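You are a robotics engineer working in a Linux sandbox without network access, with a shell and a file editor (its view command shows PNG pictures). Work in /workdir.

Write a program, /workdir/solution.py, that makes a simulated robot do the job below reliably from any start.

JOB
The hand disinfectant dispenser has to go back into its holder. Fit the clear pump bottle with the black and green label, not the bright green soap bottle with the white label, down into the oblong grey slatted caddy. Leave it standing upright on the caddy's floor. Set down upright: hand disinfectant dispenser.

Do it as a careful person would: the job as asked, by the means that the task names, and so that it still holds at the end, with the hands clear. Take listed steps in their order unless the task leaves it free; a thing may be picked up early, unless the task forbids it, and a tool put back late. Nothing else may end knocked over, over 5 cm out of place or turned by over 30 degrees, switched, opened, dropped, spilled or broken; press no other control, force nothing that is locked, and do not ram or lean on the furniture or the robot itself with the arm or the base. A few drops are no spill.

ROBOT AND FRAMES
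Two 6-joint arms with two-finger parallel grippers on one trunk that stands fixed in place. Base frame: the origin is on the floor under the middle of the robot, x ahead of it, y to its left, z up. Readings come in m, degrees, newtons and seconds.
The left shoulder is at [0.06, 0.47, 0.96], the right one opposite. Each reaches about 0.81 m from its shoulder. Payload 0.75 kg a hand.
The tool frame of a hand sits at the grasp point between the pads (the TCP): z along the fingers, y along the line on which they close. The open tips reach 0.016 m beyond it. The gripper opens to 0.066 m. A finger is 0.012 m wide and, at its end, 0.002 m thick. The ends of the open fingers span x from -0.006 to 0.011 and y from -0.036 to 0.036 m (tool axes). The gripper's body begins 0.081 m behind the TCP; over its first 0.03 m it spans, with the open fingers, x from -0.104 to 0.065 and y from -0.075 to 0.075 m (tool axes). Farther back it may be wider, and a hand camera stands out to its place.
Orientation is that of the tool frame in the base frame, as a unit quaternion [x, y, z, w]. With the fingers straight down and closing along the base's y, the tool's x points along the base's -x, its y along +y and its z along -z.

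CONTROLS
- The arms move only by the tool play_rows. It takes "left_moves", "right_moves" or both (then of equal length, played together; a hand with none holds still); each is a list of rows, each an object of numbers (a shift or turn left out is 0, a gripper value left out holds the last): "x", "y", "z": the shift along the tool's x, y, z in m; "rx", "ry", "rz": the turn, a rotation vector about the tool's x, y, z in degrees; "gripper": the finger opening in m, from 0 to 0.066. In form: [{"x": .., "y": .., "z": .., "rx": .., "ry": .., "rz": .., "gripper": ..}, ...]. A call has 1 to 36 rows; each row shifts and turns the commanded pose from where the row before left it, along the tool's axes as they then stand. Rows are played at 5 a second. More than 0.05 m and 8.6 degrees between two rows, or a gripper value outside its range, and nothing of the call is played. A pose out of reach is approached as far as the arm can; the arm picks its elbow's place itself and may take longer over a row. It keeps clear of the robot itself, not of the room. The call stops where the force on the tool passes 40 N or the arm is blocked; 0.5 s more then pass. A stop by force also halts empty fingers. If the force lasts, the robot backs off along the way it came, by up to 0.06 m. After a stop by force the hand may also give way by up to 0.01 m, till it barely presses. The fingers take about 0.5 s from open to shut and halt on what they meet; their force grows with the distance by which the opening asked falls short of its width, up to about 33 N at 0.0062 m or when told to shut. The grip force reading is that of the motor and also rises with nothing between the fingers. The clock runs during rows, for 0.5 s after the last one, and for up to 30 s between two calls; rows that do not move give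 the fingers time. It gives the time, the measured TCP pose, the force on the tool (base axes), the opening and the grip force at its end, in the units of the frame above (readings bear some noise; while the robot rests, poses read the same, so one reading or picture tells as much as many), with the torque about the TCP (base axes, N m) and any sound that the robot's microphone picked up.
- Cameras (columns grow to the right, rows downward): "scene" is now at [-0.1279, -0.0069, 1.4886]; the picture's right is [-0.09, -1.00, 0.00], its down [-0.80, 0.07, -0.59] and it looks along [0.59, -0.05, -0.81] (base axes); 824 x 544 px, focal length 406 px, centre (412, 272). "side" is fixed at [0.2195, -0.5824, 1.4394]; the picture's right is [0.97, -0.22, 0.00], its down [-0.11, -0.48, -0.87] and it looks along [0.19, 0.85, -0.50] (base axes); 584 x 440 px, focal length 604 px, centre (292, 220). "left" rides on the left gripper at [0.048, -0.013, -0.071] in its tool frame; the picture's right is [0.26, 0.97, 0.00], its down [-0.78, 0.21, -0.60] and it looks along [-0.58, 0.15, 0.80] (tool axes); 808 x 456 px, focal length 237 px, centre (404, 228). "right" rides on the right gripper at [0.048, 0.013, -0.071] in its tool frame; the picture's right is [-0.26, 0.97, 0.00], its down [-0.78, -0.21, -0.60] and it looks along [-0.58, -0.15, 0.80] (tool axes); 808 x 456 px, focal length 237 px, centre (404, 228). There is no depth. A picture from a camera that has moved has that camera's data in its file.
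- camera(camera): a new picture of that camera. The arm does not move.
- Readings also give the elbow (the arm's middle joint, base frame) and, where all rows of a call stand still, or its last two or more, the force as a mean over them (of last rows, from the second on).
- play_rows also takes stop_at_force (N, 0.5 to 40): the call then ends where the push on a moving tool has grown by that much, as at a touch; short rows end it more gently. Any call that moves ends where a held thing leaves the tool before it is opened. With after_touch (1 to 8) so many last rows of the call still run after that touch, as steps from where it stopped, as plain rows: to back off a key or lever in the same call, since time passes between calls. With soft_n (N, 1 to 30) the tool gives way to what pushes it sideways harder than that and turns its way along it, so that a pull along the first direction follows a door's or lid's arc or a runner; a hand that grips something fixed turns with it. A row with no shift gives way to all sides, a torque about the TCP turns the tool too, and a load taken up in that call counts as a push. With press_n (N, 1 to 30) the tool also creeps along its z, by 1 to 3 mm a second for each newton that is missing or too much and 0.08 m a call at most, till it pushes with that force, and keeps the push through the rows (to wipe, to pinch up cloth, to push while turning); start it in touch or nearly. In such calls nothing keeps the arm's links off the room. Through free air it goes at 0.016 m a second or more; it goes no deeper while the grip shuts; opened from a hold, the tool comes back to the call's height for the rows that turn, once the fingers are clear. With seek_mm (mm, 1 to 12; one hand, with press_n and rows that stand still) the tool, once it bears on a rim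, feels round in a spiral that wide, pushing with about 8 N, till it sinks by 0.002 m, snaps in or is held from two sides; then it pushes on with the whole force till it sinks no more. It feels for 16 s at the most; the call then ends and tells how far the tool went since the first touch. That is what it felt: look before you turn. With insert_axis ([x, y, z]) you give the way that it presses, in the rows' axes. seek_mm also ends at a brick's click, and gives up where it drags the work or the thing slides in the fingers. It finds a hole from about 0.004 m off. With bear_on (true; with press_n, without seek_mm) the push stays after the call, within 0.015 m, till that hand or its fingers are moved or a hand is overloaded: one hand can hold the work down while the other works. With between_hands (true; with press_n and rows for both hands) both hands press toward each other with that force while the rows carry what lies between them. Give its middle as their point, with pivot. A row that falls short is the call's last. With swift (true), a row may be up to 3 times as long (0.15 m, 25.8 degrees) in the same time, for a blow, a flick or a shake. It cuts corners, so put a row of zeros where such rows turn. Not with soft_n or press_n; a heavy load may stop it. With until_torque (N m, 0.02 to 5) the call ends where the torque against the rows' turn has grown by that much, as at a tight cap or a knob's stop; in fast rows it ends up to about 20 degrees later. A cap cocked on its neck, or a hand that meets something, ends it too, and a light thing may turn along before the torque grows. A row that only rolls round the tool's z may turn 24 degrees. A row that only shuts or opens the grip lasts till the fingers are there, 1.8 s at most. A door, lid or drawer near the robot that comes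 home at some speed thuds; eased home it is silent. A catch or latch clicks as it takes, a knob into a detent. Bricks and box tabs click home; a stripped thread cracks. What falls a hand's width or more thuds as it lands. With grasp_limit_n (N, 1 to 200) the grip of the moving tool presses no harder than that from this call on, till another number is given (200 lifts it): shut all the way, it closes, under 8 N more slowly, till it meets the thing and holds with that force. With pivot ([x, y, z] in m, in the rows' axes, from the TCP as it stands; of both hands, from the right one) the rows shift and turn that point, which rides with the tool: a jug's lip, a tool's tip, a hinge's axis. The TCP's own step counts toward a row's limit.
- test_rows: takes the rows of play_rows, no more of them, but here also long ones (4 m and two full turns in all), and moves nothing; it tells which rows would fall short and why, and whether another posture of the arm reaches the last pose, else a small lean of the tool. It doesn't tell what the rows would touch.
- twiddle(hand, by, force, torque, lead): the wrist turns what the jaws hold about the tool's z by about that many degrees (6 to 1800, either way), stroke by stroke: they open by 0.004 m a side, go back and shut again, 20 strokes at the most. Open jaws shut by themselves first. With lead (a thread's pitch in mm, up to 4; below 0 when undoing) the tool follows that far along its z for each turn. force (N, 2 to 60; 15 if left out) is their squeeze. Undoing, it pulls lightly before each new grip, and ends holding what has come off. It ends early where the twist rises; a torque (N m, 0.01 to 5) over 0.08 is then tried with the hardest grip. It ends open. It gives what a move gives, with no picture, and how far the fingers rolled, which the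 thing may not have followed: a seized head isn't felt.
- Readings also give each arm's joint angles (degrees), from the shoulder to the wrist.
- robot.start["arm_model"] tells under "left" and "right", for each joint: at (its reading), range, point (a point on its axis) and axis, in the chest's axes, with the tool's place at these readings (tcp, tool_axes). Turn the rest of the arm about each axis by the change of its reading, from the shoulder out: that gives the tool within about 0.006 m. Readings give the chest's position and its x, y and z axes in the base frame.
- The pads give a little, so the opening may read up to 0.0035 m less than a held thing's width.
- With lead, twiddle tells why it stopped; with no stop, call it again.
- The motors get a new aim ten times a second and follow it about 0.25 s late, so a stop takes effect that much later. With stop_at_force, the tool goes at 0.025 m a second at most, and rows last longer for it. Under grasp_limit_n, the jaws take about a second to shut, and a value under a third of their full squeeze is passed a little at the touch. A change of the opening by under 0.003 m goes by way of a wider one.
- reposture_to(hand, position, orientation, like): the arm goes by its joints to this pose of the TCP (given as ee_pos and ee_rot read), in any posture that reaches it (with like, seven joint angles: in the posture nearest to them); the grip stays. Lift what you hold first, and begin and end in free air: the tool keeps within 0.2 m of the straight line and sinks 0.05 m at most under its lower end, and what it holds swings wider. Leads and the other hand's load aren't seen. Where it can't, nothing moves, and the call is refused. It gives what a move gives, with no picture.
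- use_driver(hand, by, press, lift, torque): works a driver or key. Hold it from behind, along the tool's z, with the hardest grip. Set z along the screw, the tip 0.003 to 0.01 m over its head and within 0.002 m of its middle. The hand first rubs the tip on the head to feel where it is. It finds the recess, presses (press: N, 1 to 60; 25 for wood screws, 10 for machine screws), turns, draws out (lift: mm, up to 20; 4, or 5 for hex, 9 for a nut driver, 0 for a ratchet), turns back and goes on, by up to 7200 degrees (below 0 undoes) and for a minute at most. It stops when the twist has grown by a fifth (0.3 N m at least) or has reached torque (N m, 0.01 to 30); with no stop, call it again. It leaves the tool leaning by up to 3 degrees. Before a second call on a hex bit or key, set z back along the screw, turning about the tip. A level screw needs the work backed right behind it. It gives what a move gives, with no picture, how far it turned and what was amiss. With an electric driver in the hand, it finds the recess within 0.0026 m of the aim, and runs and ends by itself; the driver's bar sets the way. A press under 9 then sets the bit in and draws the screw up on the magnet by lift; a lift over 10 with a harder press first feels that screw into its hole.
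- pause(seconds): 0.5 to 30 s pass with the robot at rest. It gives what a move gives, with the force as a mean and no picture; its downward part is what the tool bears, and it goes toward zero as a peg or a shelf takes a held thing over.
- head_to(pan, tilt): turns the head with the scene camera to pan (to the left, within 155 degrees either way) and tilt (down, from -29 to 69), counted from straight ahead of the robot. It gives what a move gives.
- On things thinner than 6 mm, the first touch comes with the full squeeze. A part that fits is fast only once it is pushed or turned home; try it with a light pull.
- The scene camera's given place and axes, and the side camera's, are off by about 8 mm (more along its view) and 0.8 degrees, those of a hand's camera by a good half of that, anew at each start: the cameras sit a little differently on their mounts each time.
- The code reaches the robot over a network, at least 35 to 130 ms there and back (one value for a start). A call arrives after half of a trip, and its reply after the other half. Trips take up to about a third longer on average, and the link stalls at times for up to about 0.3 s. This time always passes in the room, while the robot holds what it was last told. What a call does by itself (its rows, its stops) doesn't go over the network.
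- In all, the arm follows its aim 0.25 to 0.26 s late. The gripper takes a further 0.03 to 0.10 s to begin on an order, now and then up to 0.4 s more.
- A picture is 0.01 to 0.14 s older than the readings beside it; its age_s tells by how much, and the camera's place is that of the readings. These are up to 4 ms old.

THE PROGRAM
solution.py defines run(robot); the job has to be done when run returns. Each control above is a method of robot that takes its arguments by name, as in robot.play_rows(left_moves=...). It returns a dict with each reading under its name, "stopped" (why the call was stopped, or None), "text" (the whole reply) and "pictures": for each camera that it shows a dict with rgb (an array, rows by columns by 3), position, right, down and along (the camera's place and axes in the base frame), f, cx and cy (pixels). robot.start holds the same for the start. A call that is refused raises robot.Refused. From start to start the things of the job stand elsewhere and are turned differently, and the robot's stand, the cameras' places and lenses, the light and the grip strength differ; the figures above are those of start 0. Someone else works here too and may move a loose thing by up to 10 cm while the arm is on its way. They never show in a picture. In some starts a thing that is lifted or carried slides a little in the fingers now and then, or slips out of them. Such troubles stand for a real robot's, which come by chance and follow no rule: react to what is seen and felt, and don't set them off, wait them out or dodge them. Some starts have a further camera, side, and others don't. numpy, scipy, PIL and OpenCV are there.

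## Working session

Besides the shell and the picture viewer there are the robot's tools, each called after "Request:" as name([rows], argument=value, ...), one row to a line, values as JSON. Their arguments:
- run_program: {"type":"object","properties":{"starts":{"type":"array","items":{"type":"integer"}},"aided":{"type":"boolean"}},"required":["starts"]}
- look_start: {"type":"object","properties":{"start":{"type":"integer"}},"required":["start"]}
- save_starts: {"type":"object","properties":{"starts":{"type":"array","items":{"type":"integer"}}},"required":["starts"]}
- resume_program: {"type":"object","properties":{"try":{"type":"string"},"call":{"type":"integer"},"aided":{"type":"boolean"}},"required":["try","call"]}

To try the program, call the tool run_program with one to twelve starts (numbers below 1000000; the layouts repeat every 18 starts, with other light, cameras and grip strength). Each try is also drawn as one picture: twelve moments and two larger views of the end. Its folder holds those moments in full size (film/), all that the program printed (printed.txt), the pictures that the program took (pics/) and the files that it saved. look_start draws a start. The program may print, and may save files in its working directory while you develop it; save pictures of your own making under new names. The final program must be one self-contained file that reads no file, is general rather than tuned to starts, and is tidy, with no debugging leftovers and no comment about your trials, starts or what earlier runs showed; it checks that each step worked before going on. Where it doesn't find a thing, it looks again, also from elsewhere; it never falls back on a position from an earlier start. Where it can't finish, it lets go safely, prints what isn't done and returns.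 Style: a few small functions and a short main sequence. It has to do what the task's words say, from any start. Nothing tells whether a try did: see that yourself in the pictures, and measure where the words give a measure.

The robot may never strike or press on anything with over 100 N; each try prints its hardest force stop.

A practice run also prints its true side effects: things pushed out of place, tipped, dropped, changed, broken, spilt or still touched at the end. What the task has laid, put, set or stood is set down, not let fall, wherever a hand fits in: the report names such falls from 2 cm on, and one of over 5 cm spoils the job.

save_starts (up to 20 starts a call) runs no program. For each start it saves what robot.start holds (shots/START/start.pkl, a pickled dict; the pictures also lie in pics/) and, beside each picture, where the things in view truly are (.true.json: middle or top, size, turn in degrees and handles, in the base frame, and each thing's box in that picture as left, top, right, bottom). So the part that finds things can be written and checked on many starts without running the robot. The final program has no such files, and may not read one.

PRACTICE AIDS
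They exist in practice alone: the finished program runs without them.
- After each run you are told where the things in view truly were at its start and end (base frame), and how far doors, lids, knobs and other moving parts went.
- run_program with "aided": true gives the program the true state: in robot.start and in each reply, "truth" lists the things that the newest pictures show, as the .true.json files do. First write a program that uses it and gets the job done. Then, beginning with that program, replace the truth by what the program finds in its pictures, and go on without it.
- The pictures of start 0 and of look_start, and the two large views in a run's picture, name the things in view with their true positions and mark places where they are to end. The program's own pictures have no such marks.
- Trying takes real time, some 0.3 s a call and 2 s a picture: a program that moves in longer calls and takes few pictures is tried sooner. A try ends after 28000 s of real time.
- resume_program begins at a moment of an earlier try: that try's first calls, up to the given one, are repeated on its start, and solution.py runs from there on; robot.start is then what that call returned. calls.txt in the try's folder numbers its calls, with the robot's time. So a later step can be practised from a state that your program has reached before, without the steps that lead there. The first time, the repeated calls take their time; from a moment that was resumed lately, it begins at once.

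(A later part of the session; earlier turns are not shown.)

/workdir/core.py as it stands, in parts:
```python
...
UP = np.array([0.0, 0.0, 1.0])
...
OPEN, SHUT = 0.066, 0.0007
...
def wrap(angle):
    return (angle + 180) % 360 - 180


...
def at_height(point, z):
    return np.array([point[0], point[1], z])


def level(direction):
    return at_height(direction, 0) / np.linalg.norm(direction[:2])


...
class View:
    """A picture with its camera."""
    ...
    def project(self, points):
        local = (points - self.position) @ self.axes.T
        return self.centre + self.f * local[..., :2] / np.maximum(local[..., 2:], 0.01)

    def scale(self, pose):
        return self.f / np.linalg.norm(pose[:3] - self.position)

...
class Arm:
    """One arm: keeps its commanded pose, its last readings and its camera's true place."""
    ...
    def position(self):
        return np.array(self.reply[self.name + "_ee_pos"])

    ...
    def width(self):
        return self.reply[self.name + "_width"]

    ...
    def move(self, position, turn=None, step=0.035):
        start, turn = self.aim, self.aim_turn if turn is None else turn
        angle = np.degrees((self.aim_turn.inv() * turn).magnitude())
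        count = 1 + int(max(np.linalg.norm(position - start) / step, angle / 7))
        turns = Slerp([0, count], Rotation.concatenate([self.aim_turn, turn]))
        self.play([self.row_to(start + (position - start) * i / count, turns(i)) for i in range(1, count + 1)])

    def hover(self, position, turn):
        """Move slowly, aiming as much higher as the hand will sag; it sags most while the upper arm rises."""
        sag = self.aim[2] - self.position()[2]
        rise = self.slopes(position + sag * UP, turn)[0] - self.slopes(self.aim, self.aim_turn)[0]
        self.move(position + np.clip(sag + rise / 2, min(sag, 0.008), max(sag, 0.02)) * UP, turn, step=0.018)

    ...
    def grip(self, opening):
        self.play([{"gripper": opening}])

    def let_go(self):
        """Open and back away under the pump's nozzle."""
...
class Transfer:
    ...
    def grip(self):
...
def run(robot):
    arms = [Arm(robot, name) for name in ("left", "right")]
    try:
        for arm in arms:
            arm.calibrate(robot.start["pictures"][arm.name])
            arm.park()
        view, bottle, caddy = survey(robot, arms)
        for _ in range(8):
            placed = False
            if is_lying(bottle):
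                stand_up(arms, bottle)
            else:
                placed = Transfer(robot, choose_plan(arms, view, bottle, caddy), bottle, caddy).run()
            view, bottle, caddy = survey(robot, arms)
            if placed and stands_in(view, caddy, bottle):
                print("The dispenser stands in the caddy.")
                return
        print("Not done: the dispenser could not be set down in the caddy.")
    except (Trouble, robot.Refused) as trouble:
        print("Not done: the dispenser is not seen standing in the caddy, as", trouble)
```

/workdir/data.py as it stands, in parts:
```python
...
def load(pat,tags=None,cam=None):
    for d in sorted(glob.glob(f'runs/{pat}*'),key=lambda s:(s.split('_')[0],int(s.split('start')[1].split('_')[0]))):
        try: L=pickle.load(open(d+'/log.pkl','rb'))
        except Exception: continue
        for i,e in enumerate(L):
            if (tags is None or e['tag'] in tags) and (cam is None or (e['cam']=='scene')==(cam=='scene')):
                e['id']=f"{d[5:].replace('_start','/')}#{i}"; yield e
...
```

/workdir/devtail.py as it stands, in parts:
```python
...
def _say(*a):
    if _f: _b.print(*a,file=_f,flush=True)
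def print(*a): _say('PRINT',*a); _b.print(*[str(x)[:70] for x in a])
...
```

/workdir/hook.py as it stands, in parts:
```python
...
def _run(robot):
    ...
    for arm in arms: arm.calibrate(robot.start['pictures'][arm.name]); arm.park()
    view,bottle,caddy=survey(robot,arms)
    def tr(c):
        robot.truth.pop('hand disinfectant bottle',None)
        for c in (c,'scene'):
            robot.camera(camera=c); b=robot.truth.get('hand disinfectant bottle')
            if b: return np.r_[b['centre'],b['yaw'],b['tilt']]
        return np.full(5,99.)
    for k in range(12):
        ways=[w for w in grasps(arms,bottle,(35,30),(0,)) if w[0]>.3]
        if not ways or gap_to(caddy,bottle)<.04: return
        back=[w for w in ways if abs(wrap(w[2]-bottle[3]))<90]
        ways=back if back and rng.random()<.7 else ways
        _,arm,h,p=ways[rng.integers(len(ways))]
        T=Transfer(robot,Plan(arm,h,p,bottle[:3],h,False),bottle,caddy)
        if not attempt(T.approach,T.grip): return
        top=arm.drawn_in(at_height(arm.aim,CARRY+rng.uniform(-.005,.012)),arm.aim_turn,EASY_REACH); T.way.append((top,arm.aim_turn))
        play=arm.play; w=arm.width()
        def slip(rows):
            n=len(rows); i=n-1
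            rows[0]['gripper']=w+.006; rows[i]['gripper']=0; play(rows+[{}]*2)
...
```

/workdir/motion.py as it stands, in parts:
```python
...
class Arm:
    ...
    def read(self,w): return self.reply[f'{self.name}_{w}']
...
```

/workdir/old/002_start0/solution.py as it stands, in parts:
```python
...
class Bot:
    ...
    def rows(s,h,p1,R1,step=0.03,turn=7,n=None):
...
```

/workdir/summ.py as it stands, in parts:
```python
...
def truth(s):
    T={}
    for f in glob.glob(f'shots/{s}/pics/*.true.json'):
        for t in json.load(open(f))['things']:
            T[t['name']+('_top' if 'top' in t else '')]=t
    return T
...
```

```bash
cd /workdir && cp core.py solution.py; grep TRIAL runs/046*/say.txt | sed 's/runs.046_start//; s/.say.txt:TRIAL//'
```

```text
238 B l back 35 call 29 w 32.5 z 1.050>1.050 up 1 tilt 2 -> moved 3 up 0 tilt 0 OK
238 B l back 35 call 52 w 32.8 z 1.046>1.046 up 0 tilt 1 -> moved 1 up 0 tilt 0 OK
238 B l back 35 call 77 w 22.3 z 1.073>1.068 up 20 tilt 2 -> moved 4 up 0 tilt 0 OK
238 B l back 35 call 104 w 22.3 z 1.076>1.021 up 5 tilt 1 -> moved 2 up 0 tilt 0 OK
238 B l back 30 call 130 w 22.3 z 1.072>1.065 up 19 tilt 2 -> moved 11 up 0 tilt 0 OK
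238 B l fore 35 call 154 w 33.1 z 1.048>1.048 up 0 tilt 1 -> moved 2 up 0 tilt 0 OK
238 B l fore 30 call 182 w 19.4 z 1.084>1.055 up 19 tilt 1 -> moved 7 up 0 tilt 0 OK
238 B l fore 30 call 209 w 22.0 z 1.081>1.026 up 23 tilt 0 -> moved 1 up 0 tilt 0 OK
238 B l fore 35 call 238 w 21.2 z 1.076>1.019 up 20 tilt 0 -> moved 7 up 0 tilt 0 OK
238 B l fore 35 call 265 w 22.0 z 1.081>1.026 up 22 tilt 0 -> moved 1 up 0 tilt 0 OK
238 B l fore 30 call 293 w 21.5 z 1.073>1.028 up 17 tilt 1 -> moved 8 up 0 tilt 0 OK
238 B l fore 35 call 320 w 21.2 z 1.073>1.019 up 17 tilt 1 -> moved 2 up 0 tilt 0 OK
241 B l back 30 call 34 w 22.6 z 1.068>1.040 up 23 tilt 6 -> moved 56 up 0 tilt 0 OK
241 B l back 35 call 64 w 19.9 z 1.048>1.027 up 1 tilt 4 -> moved 6 up 0 tilt 0 OK
241 B l back 35 call 87 w 32.4 z 1.045>1.045 up 0 tilt 1 -> moved 0 up 0 tilt 0 OK
241 B l back 30 call 112 w 31.6 z 1.045>1.045 up 0 tilt 1 -> moved 0 up 0 tilt 0 OK
241 B l back 30 call 144 w 17.9 z 1.075>1.024 up 23 tilt 6 -> moved 7 up 0 tilt 0 OK
241 B l back 35 call 168 w 32.4 z 1.047>1.047 up 0 tilt 1 -> moved 1 up 0 tilt 0 OK
241 B l back 30 call 193 w 31.2 z 1.048>1.048 up 0 tilt 1 -> moved 1 up 0 tilt 0 OK
241 B l back 30 call 219 w 30.4 z 1.041>1.041 up 0 tilt 0 -> moved 0 up 0 tilt 0 OK
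241 B l back 30 call 248 w 16.4 z 1.079>1.026 up 18 tilt 1 -> moved 1 up 0 tilt 0 OK
241 B l back 35 call 272 w 31.6 z 1.043>1.043 up 1 tilt 2 -> moved 2 up 0 tilt 0 OK
241 B l back 30 call 295 w 32.4 z 1.057>1.057 up 2 tilt 4 -> moved 5 up 0 tilt 0 OK
241 B l back 35 call 318 w 32.8 z 1.046>1.046 up 0 tilt 0 -> moved 1 up 0 tilt 0 OK
246 B l back 35 call 31 w 12.9 z 1.079>1.027 up 21 tilt 25 -> moved 143 up -49 tilt 89 BAD
254 B r back 35 call 28 w 33.5 z 1.035>1.035 up 2 tilt 8 -> moved 13 up 0 tilt 0 OK
254 B l back 35 call 56 w 23.8 z 1.058>1.032 up 5 tilt 24 -> moved 129 up -39 tilt 90 BAD
```

```bash
cd /workdir && sed -i "s/^VARIANT=.*/VARIANT='A'/" hook.py && cat core.py devtail.py hook.py > solution.py; cat > tr.sh <<'E'
grep TRIAL runs/$1*/say.txt | sed 's/runs...._start//; s/.say.txt:TRIAL//' | awk '$9<24.5 || /BAD/'
E
```

```text
(no output)
```

Request:
run_program(starts=[254,241,238,246], aided=true)

```text
start 254: the program ran to its end; ended at 207 s after 160 calls; force stops 0; side effects: hand rub tipped; something was spilt; picture: runs/047_start254/film.png
truly, at the start (base frame, m): hand disinfectant bottle middle [0.451, 0.117, 0.974], turned 38.0 degrees; sink caddy top [0.46, -0.08, 0.907], turned -90.0 degrees; steel wool tuft middle [0.458, -0.145, 0.915], turned -90.0 degrees; sink caddy middle [0.46, -0.08, 0.926], turned -90.0 degrees; disinfectant pump middle [0.449, 0.109, 1.065], slid to -0.0 (shut 0.0, open 0.009); drip tray middle [0.46, -0.08, 0.908], turned -90.0 degrees; teaspoon middle [0.57, 0.79, 0.907], turned -80.0 degrees; mug middle [0.61, 0.63, 0.947], turned -120.0 degrees; measuring jug middle [0.615, 1.0, 0.972], turned -70.0 degrees; store cupboard drawer middle [0.55, -0.092, 0.777], slid to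 0.0 (shut 0.0, open 0.595); tumbler middle [0.71, 0.82, 0.946], turned -90.0 degrees; dish brush middle [0.54, 0.42, 0.92], turned -90.0 degrees; pan cupboard drawer middle [0.55, 0.516, 0.777], slid to 0.0 (shut 0.0, open 0.595)
truly, at the end (base frame, m): hand disinfectant bottle middle [0.362, 0.013, 0.925], turned -4.0 degrees; sink caddy top [0.46, -0.08, 0.907], turned -90.0 degrees; sink plug middle [0.36, -0.6, 0.913], turned -90.0 degrees; dish brush middle [0.54, 0.42, 0.92], turned -90.0 degrees; mug middle [0.61, 0.63, 0.947], turned -120.0 degrees; teaspoon middle [0.57, 0.79, 0.907], turned -80.0 degrees
truly, parts that move: disinfectant pump slides from 0 (shut) to 9 (open) mm: -0 at the start, -0 to 9 on the way, -0 at the end; store cupboard drawer slides from 0 (shut) to 595 (open) mm: 0 at the start, 0 to 0 on the way, 0 at the end; pan cupboard drawer slides from 0 (shut) to 595 (open) mm: 0 at the start, 0 to 0 on the way, 0 at the end

start 241: the program ran to its end; ended at 35 s after 26 calls; force stops 0; side effects: hand rub pump is still touched; picture: runs/047_start241/film.png
truly, at the start (base frame, m): hand disinfectant bottle middle [0.508, 0.291, 0.974], turned 30.0 degrees; sink caddy top [0.51, -0.03, 0.907], turned -90.0 degrees; disinfectant pump middle [0.504, 0.283, 1.065], slid to -0.0 (shut 0.0, open 0.009); steel wool tuft middle [0.508, -0.094, 0.915], turned -90.0 degrees; sink caddy middle [0.51, -0.03, 0.926], turned -90.0 degrees; drip tray middle [0.51, -0.03, 0.908], turned -90.0 degrees; dish brush middle [0.59, 0.47, 0.92], turned -90.0 degrees
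truly, at the end (base frame, m): hand disinfectant bottle middle [0.285, 0.521, 1.136], turned 65.0 degrees; sink caddy top [0.51, -0.03, 0.907], turned -90.0 degrees; disinfectant pump middle [0.283, 0.516, 1.228], slid to -0.0 (shut 0.0, open 0.009); sink plug middle [0.41, -0.55, 0.913], turned -90.0 degrees; dish brush middle [0.59, 0.47, 0.92], turned -90.0 degrees; sink plug middle [0.41, -0.85, 0.913], turned -90.0 degrees
truly, parts that move: disinfectant pump slides from 0 (shut) to 9 (open) mm: -0 at the start, -0 to -0 on the way, -0 at the end; store cupboard drawer slides from 0 (shut) to 595 (open) mm: 0 at the start, 0 to 0 on the way, 0 at the end; pan cupboard drawer slides from 0 (shut) to 595 (open) mm: 0 at the start, 0 to 0 on the way, 0 at the end

start 238: the program ran to its end; ended at 107 s after 89 calls; force stops 0; side effects: hand rub tipped; picture: runs/047_start238/film.png
truly, at the start (base frame, m): hand disinfectant bottle middle [0.37, 0.233, 0.974], turned -15.0 degrees; sink caddy top [0.46, -0.03, 0.907], turned -90.0 degrees; disinfectant pump middle [0.362, 0.23, 1.065], slid to -0.0 (shut 0.0, open 0.009); steel wool tuft middle [0.458, -0.095, 0.915], turned -90.0 degrees; sink caddy middle [0.46, -0.03, 0.926], turned -90.0 degrees; drip tray middle [0.46, -0.03, 0.908], turned -90.0 degrees; dish brush middle [0.54, 0.47, 0.92], turned -90.0 degrees; store cupboard drawer middle [0.55, -0.042, 0.777], slid to 0.0 (shut 0.0, open 0.595)
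truly, at the end (base frame, m): hand disinfectant bottle middle [0.286, 0.305, 0.924], turned -124.0 degrees; sink caddy top [0.46, -0.03, 0.907], turned -90.0 degrees; sink plug middle [0.36, -0.55, 0.913], turned -90.0 degrees; disinfectant pump middle [0.215, 0.362, 0.918], slid to -0.0 (shut 0.0, open 0.009); dish brush middle [0.54, 0.47, 0.92], turned -90.0 degrees; mug middle [0.61, 0.68, 0.947], turned -120.0 degrees; sink plug middle [0.36, -0.85, 0.913], turned -90.0 degrees
truly, parts that move: disinfectant pump slides from 0 (shut) to 9 (open) mm: -0 at the start, -0 to -0 on the way, -0 at the end; store cupboard drawer slides from 0 (shut) to 595 (open) mm: 0 at the start, 0 to 0 on the way, 0 at the end; pan cupboard drawer slides from 0 (shut) to 595 (open) mm: 0 at the start, 0 to 0 on the way, 0 at the end

start 246: the program ran to its end; ended at 319 s after 267 calls; force stops 0; side effects: none; picture: runs/047_start246/film.png
truly, at the start (base frame, m): hand disinfectant bottle middle [0.431, 0.126, 0.974], turned -127.0 degrees; sink caddy top [0.51, -0.23, 0.907], turned -90.0 degrees; disinfectant pump middle [0.431, 0.135, 1.065], slid to -0.0 (shut 0.0, open 0.009); sink caddy middle [0.51, -0.23, 0.926], turned -90.0 degrees; teaspoon middle [0.62, 0.64, 0.907], turned -80.0 degrees; drip tray middle [0.51, -0.23, 0.908], turned -90.0 degrees; steel wool tuft middle [0.508, -0.294, 0.915], turned -90.0 degrees; measuring jug middle [0.665, 0.85, 0.972], turned -70.0 degrees; mug middle [0.66, 0.48, 0.947], turned -120.0 degrees; tumbler middle [0.76, 0.67, 0.946], turned -90.0 degrees
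truly, at the end (base frame, m): hand disinfectant bottle middle [0.457, 0.172, 0.974], turned -167.0 degrees; sink caddy top [0.51, -0.23, 0.907], turned -90.0 degrees; sink plug middle [0.41, -0.75, 0.913], turned -90.0 degrees; disinfectant pump middle [0.463, 0.179, 1.065], slid to -0.0 (shut 0.0, open 0.009); steel wool tuft middle [0.508, -0.294, 0.915], turned -90.0 degrees; teaspoon middle [0.62, 0.64, 0.907], turned -80.0 degrees; mug middle [0.66, 0.48, 0.947], turned -120.0 degrees
truly, parts that move: disinfectant pump slides from 0 (shut) to 9 (open) mm: -0 at the start, -0 to 3.2 on the way, -0 at the end; pan cupboard drawer slides from 0 (shut) to 595 (open) mm: 0 at the start, 0 to 0 on the way, 0 at the end; store cupboard drawer slides from 0 (shut) to 595 (open) mm: 0 at the start, 0 to 0 on the way, 0 at the end
```

```bash
cd /workdir && cp core.py solution.py; sh tr.sh 047
```

```text
238 A l back 35 call 26 w 20.0 z 1.073>1.036 up 17 tilt 1 -> moved 2 up 0 tilt 0 OK
238 A l back 35 call 69 w 22.3 z 1.074>1.036 up 19 tilt 3 -> moved 14 up 0 tilt 0 OK
238 A l back 35 call 89 w 22.3 z 1.077>1.035 up 22 tilt 3 -> moved 105 up -50 tilt 90 BAD
241 A l back 30 call 26 w 22.2 z 1.068>1.045 up 24 tilt 7 -> moved 315 up 163 tilt 4 BAD
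246 A l fore 35 call 50 w 21.8 z 1.068>1.040 up 19 tilt 0 -> moved 1 up 0 tilt 0 OK
246 A l fore 35 call 161 w 21.8 z 1.070>1.042 up 18 tilt 1 -> moved 3 up 0 tilt 0 OK
246 A l fore 35 call 227 w 22.1 z 1.069>1.040 up 19 tilt 1 -> moved 1 up 0 tilt 0 OK
246 A l fore 35 call 247 w 21.8 z 1.071>1.039 up 21 tilt 1 -> moved 6 up 0 tilt 0 OK
246 A l fore 35 call 267 w 21.8 z 1.073>1.042 up 22 tilt 1 -> moved 7 up 0 tilt 0 OK
254 A r back 35 call 160 w 16.6 z 1.068>1.054 up 5 tilt 15 -> moved 102 up -49 tilt 89 BAD
```

```bash
cd /workdir && tail -16 runs/047_start241/say.txt | cut -c1-120 | sed 's/  */ /g'; python - <<'E'
import pickle,cv2,numpy as np,re,glob
ims=[]
for d in ['045_start241','045_start238','045_start254','046_start246','046_start254','047_start238','047_start254']:
    L=pickle.load(open(f'runs/{d}/log.pkl','rb'))
    e=[l for l in L if l['tag']=='tr' and l['cam']!='scene'][-1]
    im=np.asarray(e['pic']['rgb'],np.uint8)[::-1,::-1,::-1][100:,200:600].copy()
    cv2.putText(im,d,(5,15),0,.5,(0,255,255),1); ims.append(im)
ims.append(cv2.imread('runs/044_start254/pics/046_left.png')[::-1,::-1][100:,200:600])
im=np.vstack([np.hstack(ims[:4]),np.hstack(ims[4:])])
cv2.imwrite('pics/hooks.png',(255*(im/255)**.65).astype(np.uint8))
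E
```

```text
14 21.2s l grip [0.504 0.312 0.982] err [-1. 1. 1.] F [-6. 4. 2.] w 0.0476
15 PIC 4 scene grip true [0.506, 0.296, 0.974] 31.0 2 caddy [0.51, -0.03] -90.0
 caddy [ 0.523 -0.035 0.9 89.97 0. 0. ]
 fit 0.42 [ 0.572 0.236 0.9 30.65 -1.327 2.042]
16 24.0s l slip [0.507 0.308 1.064] err [ 2. -3. -19.] F [ 1. 0. -10.] w 0.0222
17 24.8s l put_back [0.508 0.308 1.068] err [ 2. -3. -20.] F [ 2. -2. -10.] w 0.0222
18 PIC 5 left tr true [0.499, 0.289, 0.998] 22.0 7 caddy [0.51, -0.03] -90.0
19 26.5s l grip [0.508 0.309 1.07 ] err [ 2. -2. -17.] F [ 6. -4. -5.] w 0.0659
20 28.3s l _variant [0.507 0.311 1.045] err [ 1. -1. 8.] F [ 0. -2. 8.] w 0.0659
21 29.1s l grip [0.507 0.311 1.045] err [ 1. -0. 8.] F [ 1. -2. 9.] w 0.0659
22 30.2s l let_go [0.482 0.291 1.045] err [5. 0. 3.] F [ 8. -7. 6.] w 0.0655
23 31.4s l let_go [0.441 0.263 1.043] err [ 5. 0. -2.] F [10. -9. 1.] w 0.0659
24 32.8s l park [0.439 0.258 1.135] err [ 3. -5. -15.] F [ 2. 0. -10.] w 0.0659
25 35.2s l park [0.328 0.549 1.197] err [-2. -1. -3.] F [ -6. -3. -12.] w 0.0659
26 PIC 6 scene tr true [0.287, 0.522, 1.137] 65.0 4 caddy [0.51, -0.03] -90.0
TRIAL A l back 30 call 26 w 22.2 z 1.068>1.045 up 24 tilt 7 -> moved 315 up 163 tilt 4 BAD
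```

View /workdir/pics/hooks.png

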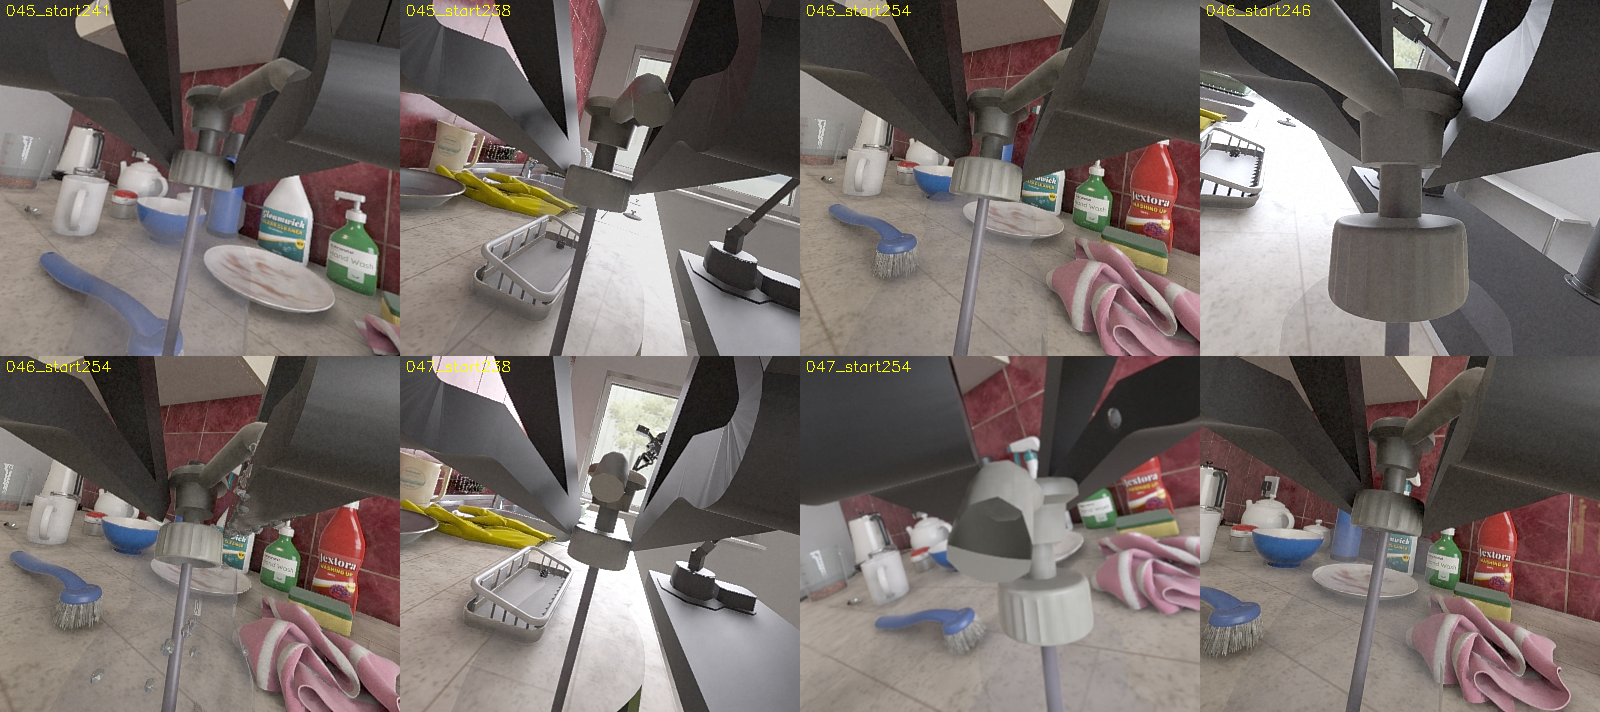

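```bash
cd /workdir && for r in "63 71" "117 124" "168 177"; do set -- $r; awk -v a=$1 -v b=$2 '$1>=a && $1<=b' runs/046_start238/say.txt | grep -v PIC | cut -c1-110 | sed 's/  */ /g'; echo; done; cat > t43.py <<'E'
import pickle,glob,numpy as np
# every lowering with the bottle held: steps in free air (a later step still sinks) that came near the stop rule
n=0;rows=[];ends=[]
for d in sorted(glob.glob('runs/0[2-4]*')):
    if d[5:8]<'026': continue
    try: M=pickle.load(open(d+'/moves.pkl','rb'))
    except Exception: continue
    i=1
    while i<len(M):
        if M[i][1]=='lower_to_touch':
            j=i
            while j+1<len(M) and M[j+1][1]=='lower_to_touch': j+=1
            z=[m[4][2] for m in M[i-1:j+1]]; a=[m[2][2] for m in M[i-1:j+1]]
            if .04<M[i][8]<.06:
                n+=1; ends.append(z[-1])
                for k in range(1,len(z)):
                    if z[k]-z[-1]>.015 and z[k-1]-z[k]<.008: rows.append((round((z[k]-a[k])*1e3,1),round((z[k-1]-z[k])*1e3,1),k,d[5:]))
            i=j
        i+=1
print(n,np.round(sorted(ends)[-5:],3)); 
for r in sorted(rows)[::-1][:8]: print(*r)
E
python t43.py
```

```text
63 73.4s l put_back [0.366 0.229 1.073] err [ 0. 1. -13.] F [ 2. -2. -12.] w 0.0223
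65 74.8s l grip [0.366 0.229 1.076] err [ 1. 1. -10.] F [ 3. -2. -9.] w 0.0362
66 76.0s l lower_to_touch [0.367 0.227 1.075] err [ 1. -1. 2.] F [10. -6. 8.] w 0.0362
67 77.0s l lower_to_touch [0.367 0.227 1.071] err [ 1. -1. 9.] F [10. -6. 12.] w 0.0365
68 77.8s l lower_to_touch [0.366 0.227 1.071] err [ 0. -0. 3.] F [ 1. -1. -1.] w 0.0365
69 78.8s l grip [0.365 0.226 1.072] err [-0. -2. 4.] F [ 7. -6. 8.] w 0.0661
70 79.8s l lower_to_touch [0.365 0.226 1.069] err [-0. -2. 11.] F [ 5. -3. 12.] w 0.0661
71 80.7s l lower_to_touch [0.365 0.227 1.068] err [-1. -1. 3.] F [-1. -1. -0.] w 0.0661

117 132.6s l grip [0.364 0.238 1.075] err [ 2. 1. -11.] F [ 1. -1. -9.] w 0.0362
118 133.9s l lower_to_touch [0.364 0.237 1.071] err [1. 0. 0.] F [13. -2. 7.] w 0.0365
119 134.9s l lower_to_touch [0.363 0.236 1.067] err [ 0. -1. 6.] F [12. -1. 12.] w 0.0365
120 135.9s l lower_to_touch [0.363 0.235 1.067] err [-0. -3. 16.] F [10. -1. 21.] w 0.0365
121 136.7s l lower_to_touch [0.362 0.236 1.067] err [-1. -2. 4.] F [-4. 0. 3.] w 0.0365
122 137.7s l grip [0.362 0.237 1.067] err [-1. -1. 3.] F [-4. -0. 3.] w 0.0661
123 138.7s l lower_to_touch [0.361 0.236 1.064] err [-1. -1. 10.] F [ 4. 0. 14.] w 0.0661
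124 139.5s l lower_to_touch [0.361 0.237 1.065] err [-2. -1. 4.] F [-8. 1. 2.] w 0.0661

168 190.0s l lower_to_touch [0.359 0.236 1.08 ] err [-1. -2. -2.] F [ 3. -11. 4.] w 0.0365
169 191.0s l lower_to_touch [0.358 0.237 1.073] err [-1. -1. 1.] F [ 2. -7. 5.] w 0.0365
170 192.0s l lower_to_touch [0.358 0.237 1.066] err [-2. -1. 4.] F [-0. -2. 5.] w 0.0365
171 193.0s l lower_to_touch [0.357 0.238 1.058] err [-2. 0. 5.] F [ 0. -1. 6.] w 0.0365
172 194.0s l lower_to_touch [0.36 0.238 1.055] err [ 0. 0. 13.] F [ 0. -3. 15.] w 0.0368
173 194.8s l lower_to_touch [0.359 0.238 1.054] err [-1. 0. 2.] F [-3. 8. 0.] w 0.0365
174 196.7s l grip [0.359 0.238 1.055] err [-0. 0. 3.] F [-1. 1. -0.] w 0.0661
175 197.7s l lower_to_touch [0.36 0.238 1.055] err [ 0. -0. 13.] F [-0. -3. 14.] w 0.0661
176 198.5s l lower_to_touch [0.359 0.238 1.055] err [-0. 0. 3.] F [-3. 8. -1.] w 0.0661
177 199.3s l grip [0.359 0.238 1.055] err [-1. 1. 3.] F [-3. 8. -1.] w 0.0661

64 [1.011 1.018 1.019 1.019 1.029]
7.4 2.5 1 029_start22
6.0 7.3 4 033_start220
5.7 5.0 1 033_start233
5.1 7.9 4 032_start225
4.9 5.4 1 032_start233
4.5 3.1 1 032_start226
4.3 7.1 4 041_start225
4.2 4.3 1 034_start225
```

```bash
cd /workdir && cat > unhook.py <<'E'


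def _run(robot):
    arms=[Arm(robot,n) for n in('left','right')]
    arm=min(arms,key=lambda a:a.width()); arm.aim=arm.aim+.02*UP
    def tr(tag):
        robot.truth.pop('hand disinfectant bottle',None)
        for c in (arm.name,'scene'):
            robot.camera(camera=c); b=robot.truth.get('hand disinfectant bottle')
            if b: break
        p=robot.truth.get('disinfectant pump',b); rel=lambda q:np.round(1e3*np.array([f,side,UP])@(np.array(q['centre'])-arm.position()))
        _say('T',tag,'z %.3f w %.1f'%(arm.position()[2],arm.width()*1e3),'up %.0f'%((b['centre'][2]-.974)*1e3),'tilt',b['tilt'],'yaw %.0f'%wrap(b['yaw']-np.degrees(np.arctan2(f[1],f[0]))),'body',rel(b),'pump',rel(p))
    def settle(h):
        for _ in range(4):
            if abs(arm.position()[2]-h)>.003: arm.move(arm.aim+(h-arm.position()[2])*UP,step=.008)
    side=level(arm.aim_turn.apply([0,1,0])); f=-level(np.cross(UP,side)); side=np.cross(UP,f)
    spot=arm.aim.copy(); tr('start')
    arm.grip(OPEN); tr('open')
    arm.let_go(); tr('backed')
    arm.grip(0); tr('shut')
    if arm.width()>SHUT:
        arm.hover(at_height(arm.aim,1.075),arm.aim_turn)
        arm.hover(at_height(spot,1.075),arm.aim_turn); tr('returned')
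        arm.grip(.03); tr('loose')
        settle(1.052); tr('down')
        arm.move(arm.aim+.015*f-.01*UP,step=.006); settle(1.038); tr('in')
        arm.grip(OPEN); tr('open')
        arm.move(arm.aim-.015*side,step=.006); tr('side')
        arm.let_go(); tr('backed')
        arm.grip(0); tr('shut')
E
cat core.py devtail.py unhook.py > solution.py; for s in 241 254 238; do grep put_back runs/045_start$s/say.txt | tail -1 | cut -c1-30; done
```

```text
17 25.6s l put_back [0.508 0.3
65 83.3s l put_back [0.451 0.1
125 146.0s l put_back [0.363 0
```

Request:
resume_program(try="042_start254", call=36, aided=true)

```text
start 254: the program crashed; ended at 69 s after 23 calls; force stops 1, the hardest at 40 N; side effects: hand rub pump is still touched; picture: runs/048_start254/film.png
truly, at the start (base frame, m): hand disinfectant bottle middle [0.451, 0.117, 0.974], turned 38.0 degrees; sink caddy top [0.46, -0.08, 0.907], turned -90.0 degrees; steel wool tuft middle [0.458, -0.145, 0.915], turned -90.0 degrees; sink caddy middle [0.46, -0.08, 0.926], turned -90.0 degrees; disinfectant pump middle [0.449, 0.109, 1.065], slid to -0.0 (shut 0.0, open 0.009); drip tray middle [0.46, -0.08, 0.908], turned -90.0 degrees; teaspoon middle [0.57, 0.79, 0.907], turned -80.0 degrees; mug middle [0.61, 0.63, 0.947], turned -120.0 degrees; measuring jug middle [0.615, 1.0, 0.972], turned -70.0 degrees; store cupboard drawer middle [0.55, -0.092, 0.777], slid to 0.0 (shut 0.0, open 0.595); tumbler middle [0.71, 0.82, 0.946], turned -90.0 degrees; dish brush middle [0.54, 0.42, 0.92], turned -90.0 degrees; pan cupboard drawer middle [0.55, 0.516, 0.777], slid to 0.0 (shut 0.0, open 0.595)
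truly, at the end (base frame, m): hand disinfectant bottle middle [0.445, 0.091, 0.976], turned 80.0 degrees; sink caddy top [0.46, -0.08, 0.907], turned -90.0 degrees; disinfectant pump middle [0.448, 0.092, 1.068], slid to -0.0 (shut 0.0, open 0.009); sink caddy middle [0.46, -0.08, 0.926], turned -90.0 degrees; drip tray middle [0.46, -0.08, 0.908], turned -90.0 degrees; dish cloth middle [0.711, 0.119, 0.914], its own corners [[0.672, 0.15, 0.901], [0.628, 0.075, 0.902], [0.794, 0.048, 0.901], [0.803, 0.218, 0.904]], 29% lying open; sink plug middle [0.36, -0.6, 0.913], turned -90.0 degrees; steel wool tuft middle [0.458, -0.145, 0.915], turned -90.0 degrees; dish brush middle [0.54, 0.42, 0.92], turned -90.0 degrees; store cupboard drawer middle [0.55, -0.092, 0.777], slid to 0.0 (shut 0.0, open 0.595); side plate middle [0.785, 0.34, 0.91], turned -90.0 degrees; sponge middle [0.86, 0.14, 0.916]; aluminium plate middle [0.786, -0.126, 0.919], turned -90.0 degrees
truly, parts that move: disinfectant pump slides from 0 (shut) to 9 (open) mm: -0 at the start, -0 to 0.3 on the way, -0 at the end; store cupboard drawer slides from 0 (shut) to 595 (open) mm: 0 at the start, 0 to 0 on the way, 0 at the end; pan cupboard drawer slides from 0 (shut) to 595 (open) mm: 0 at the start, 0 to 0 on the way, 0 at the end
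Traceback (most recent call last):
  File "solution.py", line 796, in run
    try: _run(R)
         ~~~~^^^
  File "solution.py", line 823, in _run
    arm.move(arm.aim+.015*f-.01*UP,step=.006); settle(1.038); tr('in')
                                               ~~~~~~^^^^^^^
  File "solution.py", line 812, in settle
    if abs(arm.position()[2]-h)>.003: arm.move(arm.aim+(h-arm.position()[2])*UP,step=.008)
                                      ~~~~~~~~^^^^^^^^^^^^^^^^^^^^^^^^^^^^^^^^^^^^^^^^^^^^
  File "solution.py", line 363, in move
    self.play([self.row_to(start + (position - start) * i / count, turns(i)) for i in range(1, count + 1)])
    ~~~~~~~~~^^^^^^^^^^^^^^^^^^^^^^^^^^^^^^^^^^^^^^^^^^^^^^^^^^^^^^^^^^^^^^^^^^^^^^^^^^^^^^^^^^^^^^^^^^^^^^
  File "solution.py", line 343, in play
    raise self.miss(self.reply["stopped"])
<run_path>.Trouble: stopped in row 2 (left hand): the force on the tool passed its limit at 40 N (the readings are from after the stop); the commanded pose is now the measured one
```

Request:
resume_program(try="045_start241", call=17, aided=true)

```text
start 241: the program ran to its end; ended at 51 s after 35 calls; force stops 0; side effects: something was spilt; picture: runs/049_start241/film.png
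truly, at the start (base frame, m): hand disinfectant bottle middle [0.508, 0.291, 0.974], turned 30.0 degrees; sink caddy top [0.51, -0.03, 0.907], turned -90.0 degrees; disinfectant pump middle [0.504, 0.283, 1.065], slid to -0.0 (shut 0.0, open 0.009); steel wool tuft middle [0.508, -0.094, 0.915], turned -90.0 degrees; sink caddy middle [0.51, -0.03, 0.926], turned -90.0 degrees; drip tray middle [0.51, -0.03, 0.908], turned -90.0 degrees; dish brush middle [0.59, 0.47, 0.92], turned -90.0 degrees
truly, at the end (base frame, m): hand disinfectant bottle middle [0.514, 0.263, 0.974], turned -5.0 degrees; sink caddy top [0.51, -0.03, 0.907], turned -90.0 degrees; disinfectant pump middle [0.507, 0.258, 1.065], slid to -0.0 (shut 0.0, open 0.009); dish brush middle [0.59, 0.47, 0.92], turned -90.0 degrees; sink caddy middle [0.51, -0.03, 0.926], turned -90.0 degrees; drip tray middle [0.51, -0.03, 0.908], turned -90.0 degrees; sink plug middle [0.41, -0.55, 0.913], turned -90.0 degrees; dish cloth middle [0.761, 0.169, 0.914], its own corners [[0.722, 0.2, 0.901], [0.678, 0.125, 0.902], [0.844, 0.098, 0.901], [0.853, 0.268, 0.904]], 29% lying open; steel wool tuft middle [0.508, -0.094, 0.915], turned -90.0 degrees; store cupboard drawer middle [0.6, -0.042, 0.777], slid to 0.0 (shut 0.0, open 0.595); side plate middle [0.835, 0.39, 0.91], turned -90.0 degrees; sink plug middle [0.41, -0.85, 0.913], turned -90.0 degrees; pan cupboard drawer middle [0.6, 0.567, 0.777], slid to 0.0 (shut 0.0, open 0.595)
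truly, parts that move: disinfectant pump slides from 0 (shut) to 9 (open) mm: -0 at the start, -0 to 9 on the way, -0 at the end; store cupboard drawer slides from 0 (shut) to 595 (open) mm: 0 at the start, 0 to 0 on the way, 0 at the end; pan cupboard drawer slides from 0 (shut) to 595 (open) mm: 0 at the start, 0 to 0 on the way, 0 at the end
```

```bash
cd /workdir && cp core.py solution.py; for d in runs/048* runs/049*; do echo $d; grep "^T " $d/say.txt | sed 's/  */ /g'; done
```

```text
runs/048_start254
T start z 1.053 w 20.3 up 7 tilt 8 yaw -6 body [-13. -2. -72.] pump [-8. -7. 19.]
T open z 1.056 w 66.1 up 3 tilt 10 yaw 38 body [-22. -18. -79.] pump [-25. -11. 12.]
T backed z 1.057 w 66.1 up 3 tilt 17 yaw 35 body [-12. -29. -80.] pump [-24. -11. 9.]
T shut z 1.057 w 14.0 up 3 tilt 18 yaw 32 body [-16. -32. -80.] pump [-23. -12. 9.]
T returned z 1.079 w 14.0 up 26 tilt 19 yaw 32 body [-17. -33. -79.] pump [-23. -12. 10.]
T loose z 1.079 w 30.1 up 24 tilt 10 yaw 30 body [-14. -26. -81.] pump [-23. -19. 10.]
T down z 1.055 w 30.1 up 3 tilt 9 yaw 61 body [-26. -27. -78.] pump [-29. -22. 14.]
runs/049_start241
T start z 1.069 w 22.2 up 25 tilt 6 yaw -11 body [-19. -11. -70.] pump [-17. -14. 22.]
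T open z 1.070 w 65.9 up 16 tilt 27 yaw -12 body [-45. -51. -80.] pump [-17. -34. 6.]
T backed z 1.071 w 65.9 up 18 tilt 27 yaw -8 body [-41. -56. -79.] pump [-19. -30. 6.]
T shut z 1.071 w 20.7 up 19 tilt 28 yaw -9 body [-37. -46. -78.] pump [-17. -15. 6.]
T returned z 1.079 w 20.7 up 28 tilt 29 yaw -9 body [-36. -47. -77.] pump [-16. -16. 7.]
T loose z 1.079 w 29.6 up 28 tilt 21 yaw -3 body [-32. -37. -77.] pump [-18. -17. 11.]
T down z 1.054 w 29.6 up 4 tilt 19 yaw -5 body [-39. -35. -76.] pump [-24. -18. 13.]
T in z 1.048 w 29.6 up 5 tilt 24 yaw -6 body [-56. -35. -69.] pump [-31. -20. 17.]
T open z 1.038 w 65.9 up 5 tilt 22 yaw -4 body [-55. -41. -59.] pump [-32. -32. 24.]
T side z 1.031 w 65.9 up 5 tilt 18 yaw 0 body [-51. -30. -52.] pump [-33. -29. 29.]
T backed z 1.010 w 65.9 up 5 tilt 25 yaw 25 body [ -1. -5. -31.] pump [-43. -18. 50.]
T shut z 1.008 w 0.0 up 0 tilt 0 yaw -41 body [ 48. -24. -34.] pump [ 39. -24. 56.]
```

```bash
cd /workdir && python - <<'E'
s=open('hook.py').read()
s=s.replace("def _run(robot):",'''    if v=='I':
        R=arm.robot
        def step():
            R.truth.pop('hand disinfectant bottle',None)
            for c in (arm.name,'scene'):
                R.camera(camera=c); b=R.truth.get('hand disinfectant bottle')
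                if b: return b['centre'][2]-arm.position()[2]
        first=step()
        while arm.position()[2]>1.035 and arm.position()[2]-arm.aim[2]<.012:
            arm.move(arm.aim-(.003 if arm.aim[2]-arm.position()[2]<.012 or 1 else .006)*UP)
            if step()-first>.0018: break
def _run(robot):''',1)
s=s.replace("VARIANT='A'","VARIANT='I'").replace("range(12)","range(8)").replace("rng.random()<.7","rng.random()<2")
open('hook.py','w').write(s)
E
cat core.py devtail.py hook.py > solution.py
```

```text
(no output)
```

Request:
run_program(starts=[254,241,238,246], aided=true)

```text
start 254: the program ran to its end; ended at 252 s after 255 calls; force stops 0; side effects: hand rub pump is still touched; picture: runs/050_start254/film.png
truly, at the start (base frame, m): hand disinfectant bottle middle [0.451, 0.117, 0.974], turned 38.0 degrees; sink caddy top [0.46, -0.08, 0.907], turned -90.0 degrees; steel wool tuft middle [0.458, -0.145, 0.915], turned -90.0 degrees; sink caddy middle [0.46, -0.08, 0.926], turned -90.0 degrees; disinfectant pump middle [0.449, 0.109, 1.065], slid to -0.0 (shut 0.0, open 0.009); drip tray middle [0.46, -0.08, 0.908], turned -90.0 degrees; teaspoon middle [0.57, 0.79, 0.907], turned -80.0 degrees; mug middle [0.61, 0.63, 0.947], turned -120.0 degrees; measuring jug middle [0.615, 1.0, 0.972], turned -70.0 degrees; store cupboard drawer middle [0.55, -0.092, 0.777], slid to 0.0 (shut 0.0, open 0.595); tumbler middle [0.71, 0.82, 0.946], turned -90.0 degrees; dish brush middle [0.54, 0.42, 0.92], turned -90.0 degrees; pan cupboard drawer middle [0.55, 0.516, 0.777], slid to 0.0 (shut 0.0, open 0.595)
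truly, at the end (base frame, m): hand disinfectant bottle middle [0.316, -0.593, 1.109], turned 38.0 degrees; sink caddy top [0.46, -0.08, 0.907], turned -90.0 degrees; disinfectant pump middle [0.317, -0.58, 1.2], slid to -0.0 (shut 0.0, open 0.009); sink plug middle [0.36, -0.6, 0.913], turned -90.0 degrees; dish brush middle [0.54, 0.42, 0.92], turned -90.0 degrees; mug middle [0.61, 0.63, 0.947], turned -120.0 degrees; teaspoon middle [0.57, 0.79, 0.907], turned -80.0 degrees
truly, parts that move: disinfectant pump slides from 0 (shut) to 9 (open) mm: -0 at the start, -0 to 2.3 on the way, -0 at the end; store cupboard drawer slides from 0 (shut) to 595 (open) mm: 0 at the start, 0 to 0 on the way, 0 at the end; pan cupboard drawer slides from 0 (shut) to 595 (open) mm: 0 at the start, 0 to 0 on the way, 0 at the end

start 241: the program ran to its end; ended at 268 s after 322 calls; force stops 0; side effects: none; picture: runs/050_start241/film.png
truly, at the start (base frame, m): hand disinfectant bottle middle [0.508, 0.291, 0.974], turned 30.0 degrees; sink caddy top [0.51, -0.03, 0.907], turned -90.0 degrees; disinfectant pump middle [0.504, 0.283, 1.065], slid to -0.0 (shut 0.0, open 0.009); steel wool tuft middle [0.508, -0.094, 0.915], turned -90.0 degrees; sink caddy middle [0.51, -0.03, 0.926], turned -90.0 degrees; drip tray middle [0.51, -0.03, 0.908], turned -90.0 degrees; dish brush middle [0.59, 0.47, 0.92], turned -90.0 degrees
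truly, at the end (base frame, m): hand disinfectant bottle middle [0.468, 0.312, 0.974], turned -73.0 degrees; sink caddy top [0.51, -0.03, 0.907], turned -90.0 degrees; sink plug middle [0.41, -0.55, 0.913], turned -90.0 degrees; disinfectant pump middle [0.461, 0.317, 1.065], slid to -0.0 (shut 0.0, open 0.009); dish brush middle [0.59, 0.47, 0.92], turned -90.0 degrees; sink plug middle [0.41, -0.85, 0.913], turned -90.0 degrees
truly, parts that move: disinfectant pump slides from 0 (shut) to 9 (open) mm: -0 at the start, -0 to 2.7 on the way, -0 at the end; store cupboard drawer slides from 0 (shut) to 595 (open) mm: 0 at the start, 0 to 0 on the way, 0 at the end; pan cupboard drawer slides from 0 (shut) to 595 (open) mm: 0 at the start, 0 to 0 on the way, 0 at the end

start 238: the program ran to its end; ended at 259 s after 301 calls; force stops 0; side effects: none; picture: runs/050_start238/film.png
truly, at the start (base frame, m): hand disinfectant bottle middle [0.37, 0.233, 0.974], turned -15.0 degrees; sink caddy top [0.46, -0.03, 0.907], turned -90.0 degrees; disinfectant pump middle [0.362, 0.23, 1.065], slid to -0.0 (shut 0.0, open 0.009); steel wool tuft middle [0.458, -0.095, 0.915], turned -90.0 degrees; sink caddy middle [0.46, -0.03, 0.926], turned -90.0 degrees; drip tray middle [0.46, -0.03, 0.908], turned -90.0 degrees; dish brush middle [0.54, 0.47, 0.92], turned -90.0 degrees; store cupboard drawer middle [0.55, -0.042, 0.777], slid to 0.0 (shut 0.0, open 0.595)
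truly, at the end (base frame, m): hand disinfectant bottle middle [0.388, 0.232, 0.974], turned -134.0 degrees; sink caddy top [0.46, -0.03, 0.907], turned -90.0 degrees; sink plug middle [0.36, -0.55, 0.913], turned -90.0 degrees; disinfectant pump middle [0.39, 0.24, 1.065], slid to -0.0 (shut 0.0, open 0.009); dish brush middle [0.54, 0.47, 0.92], turned -90.0 degrees; mug middle [0.61, 0.68, 0.947], turned -120.0 degrees; sink plug middle [0.36, -0.85, 0.913], turned -90.0 degrees
truly, parts that move: disinfectant pump slides from 0 (shut) to 9 (open) mm: -0 at the start, -0 to 2.6 on the way, -0 at the end; store cupboard drawer slides from 0 (shut) to 595 (open) mm: 0 at the start, 0 to 0 on the way, 0 at the end; pan cupboard drawer slides from 0 (shut) to 595 (open) mm: 0 at the start, 0 to 0 on the way, 0 at the end

start 246: the program ran to its end; ended at 240 s after 223 calls; force stops 0; side effects: none; picture: runs/050_start246/film.png
truly, at the start (base frame, m): hand disinfectant bottle middle [0.431, 0.126, 0.974], turned -127.0 degrees; sink caddy top [0.51, -0.23, 0.907], turned -90.0 degrees; disinfectant pump middle [0.431, 0.135, 1.065], slid to -0.0 (shut 0.0, open 0.009); sink caddy middle [0.51, -0.23, 0.926], turned -90.0 degrees; teaspoon middle [0.62, 0.64, 0.907], turned -80.0 degrees; drip tray middle [0.51, -0.23, 0.908], turned -90.0 degrees; steel wool tuft middle [0.508, -0.294, 0.915], turned -90.0 degrees; measuring jug middle [0.665, 0.85, 0.972], turned -70.0 degrees; mug middle [0.66, 0.48, 0.947], turned -120.0 degrees; tumbler middle [0.76, 0.67, 0.946], turned -90.0 degrees
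truly, at the end (base frame, m): hand disinfectant bottle middle [0.494, 0.193, 0.974], turned -150.0 degrees; sink caddy top [0.51, -0.23, 0.907], turned -90.0 degrees; sink plug middle [0.41, -0.75, 0.913], turned -90.0 degrees; disinfectant pump middle [0.497, 0.201, 1.065], slid to -0.0 (shut 0.0, open 0.009); steel wool tuft middle [0.508, -0.294, 0.915], turned -90.0 degrees; teaspoon middle [0.62, 0.64, 0.907], turned -80.0 degrees; mug middle [0.66, 0.48, 0.947], turned -120.0 degrees
truly, parts that move: disinfectant pump slides from 0 (shut) to 9 (open) mm: -0 at the start, -0 to 1.6 on the way, -0 at the end; pan cupboard drawer slides from 0 (shut) to 595 (open) mm: 0 at the start, 0 to 0 on the way, 0 at the end; store cupboard drawer slides from 0 (shut) to 595 (open) mm: 0 at the start, 0 to 0 on the way, 0 at the end
```

```bash
cd /workdir && cp core.py solution.py; sh tr.sh 050
```

```text
238 I l back 35 call 128 w 19.1 z 1.074>1.054 up 20 tilt 1 -> moved 4 up 0 tilt 0 OK
238 I l back 30 call 199 w 20.0 z 1.083>1.065 up 16 tilt 2 -> moved 9 up 0 tilt 0 OK
238 I l back 30 call 250 w 19.7 z 1.079>1.059 up 19 tilt 1 -> moved 3 up 0 tilt 0 OK
238 I l back 35 call 301 w 22.3 z 1.079>1.057 up 23 tilt 2 -> moved 4 up 0 tilt 0 OK
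241 I l back 30 call 59 w 22.2 z 1.068>1.048 up 24 tilt 9 -> moved 12 up 0 tilt 0 OK
241 I l back 35 call 110 w 22.2 z 1.067>1.050 up 17 tilt 1 -> moved 2 up 0 tilt 0 OK
241 I l back 35 call 220 w 22.6 z 1.073>1.050 up 29 tilt 13 -> moved 18 up 0 tilt 0 OK
241 I l back 35 call 267 w 5.9 z 1.076>1.062 up 13 tilt 5 -> moved 2 up 0 tilt 0 OK
246 I l fore 35 call 89 w 22.1 z 1.067>1.047 up 18 tilt 1 -> moved 0 up 0 tilt 0 OK
254 I l back 30 call 80 w 19.3 z 1.048>1.048 up 2 tilt 5 -> moved 1 up 0 tilt 0 OK
254 I r back 30 call 171 w 20.2 z 1.057>1.056 up 2 tilt 4 -> moved 7 up 0 tilt 0 OK
254 I l back 35 call 208 w 19.1 z 1.066>1.055 up 12 tilt 31 -> moved 52 up 0 tilt 0 OK
254 I r back 35 call 255 w 16.7 z 1.063>1.056 up 12 tilt 23 -> moved 631 up 135 tilt 14 BAD
```

```bash
cd /workdir && cat > t44.py <<'E'
import pickle,glob,cv2,numpy as np,core as C
from scipy.spatial.transform import Rotation as R
np.set_printoptions(suppress=True,precision=1,linewidth=200)
S=[]
for d in sorted(glob.glob('runs/050*')):
    L=pickle.load(open(d+'/log.pkl','rb')); cur=None
    for i,l in enumerate(L):
        if l['tag']=='step':
            if l['cam']=='scene': cur[-1]['b']=l['truth']['hand disinfectant bottle']; continue
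            if cur is None: cur=[]; S.append((d[-3:],cur))
            cur.append(dict(pic=l['pic'],p=np.array(l['state'][l['cam']+'_ee_pos']),q=l['state'][l['cam']+'_ee_rot'],b=l['truth'].get('hand disinfectant bottle')))
        else: cur=None
pickle.dump(S,open('t44.pkl','wb'))
ims=[]
for n,s in S:
    e=s[0]; v=C.View(e['pic']); t=R.from_quat(e['q']); im=np.asarray(e['pic']['rgb'],np.uint8)[...,::-1].copy(); im=(255*(im/255)**.7).astype(np.uint8)
    P=[e['p']+t.apply([0,y,0])-z*C.UP for y in(-.008,0,.008) for z in np.arange(0,.031,.005)]
    for p in v.project(np.array(P)): cv2.circle(im,tuple(map(int,p)),2,(0,255,0),-1)
    c=v.project(e['p']-.015*C.UP); r=int(.045*v.scale(e['p']))
    ims.append(cv2.resize(cv2.getRectSubPix(im,(2*r,2*r),tuple(map(float,c))),(220,220),interpolation=cv2.INTER_AREA)[::-1,::-1])
    print(n,im.shape,round(v.f),c,round(v.scale(e['p'])))
ims.append(0*ims[0])
cv2.imwrite('pics/t44.png',np.vstack([np.hstack(ims[:7]),np.hstack(ims[7:14])]))
E
python t44.py | uniq -w 3
```

```text
238 (456, 808, 3) 237 [413.3 181.2] 2730
241 (456, 808, 3) 237 [411.7 180.5] 2748
246 (456, 808, 3) 237 [410.6 180.7] 2742
254 (456, 808, 3) 237 [410.5 181.8] 2721
```

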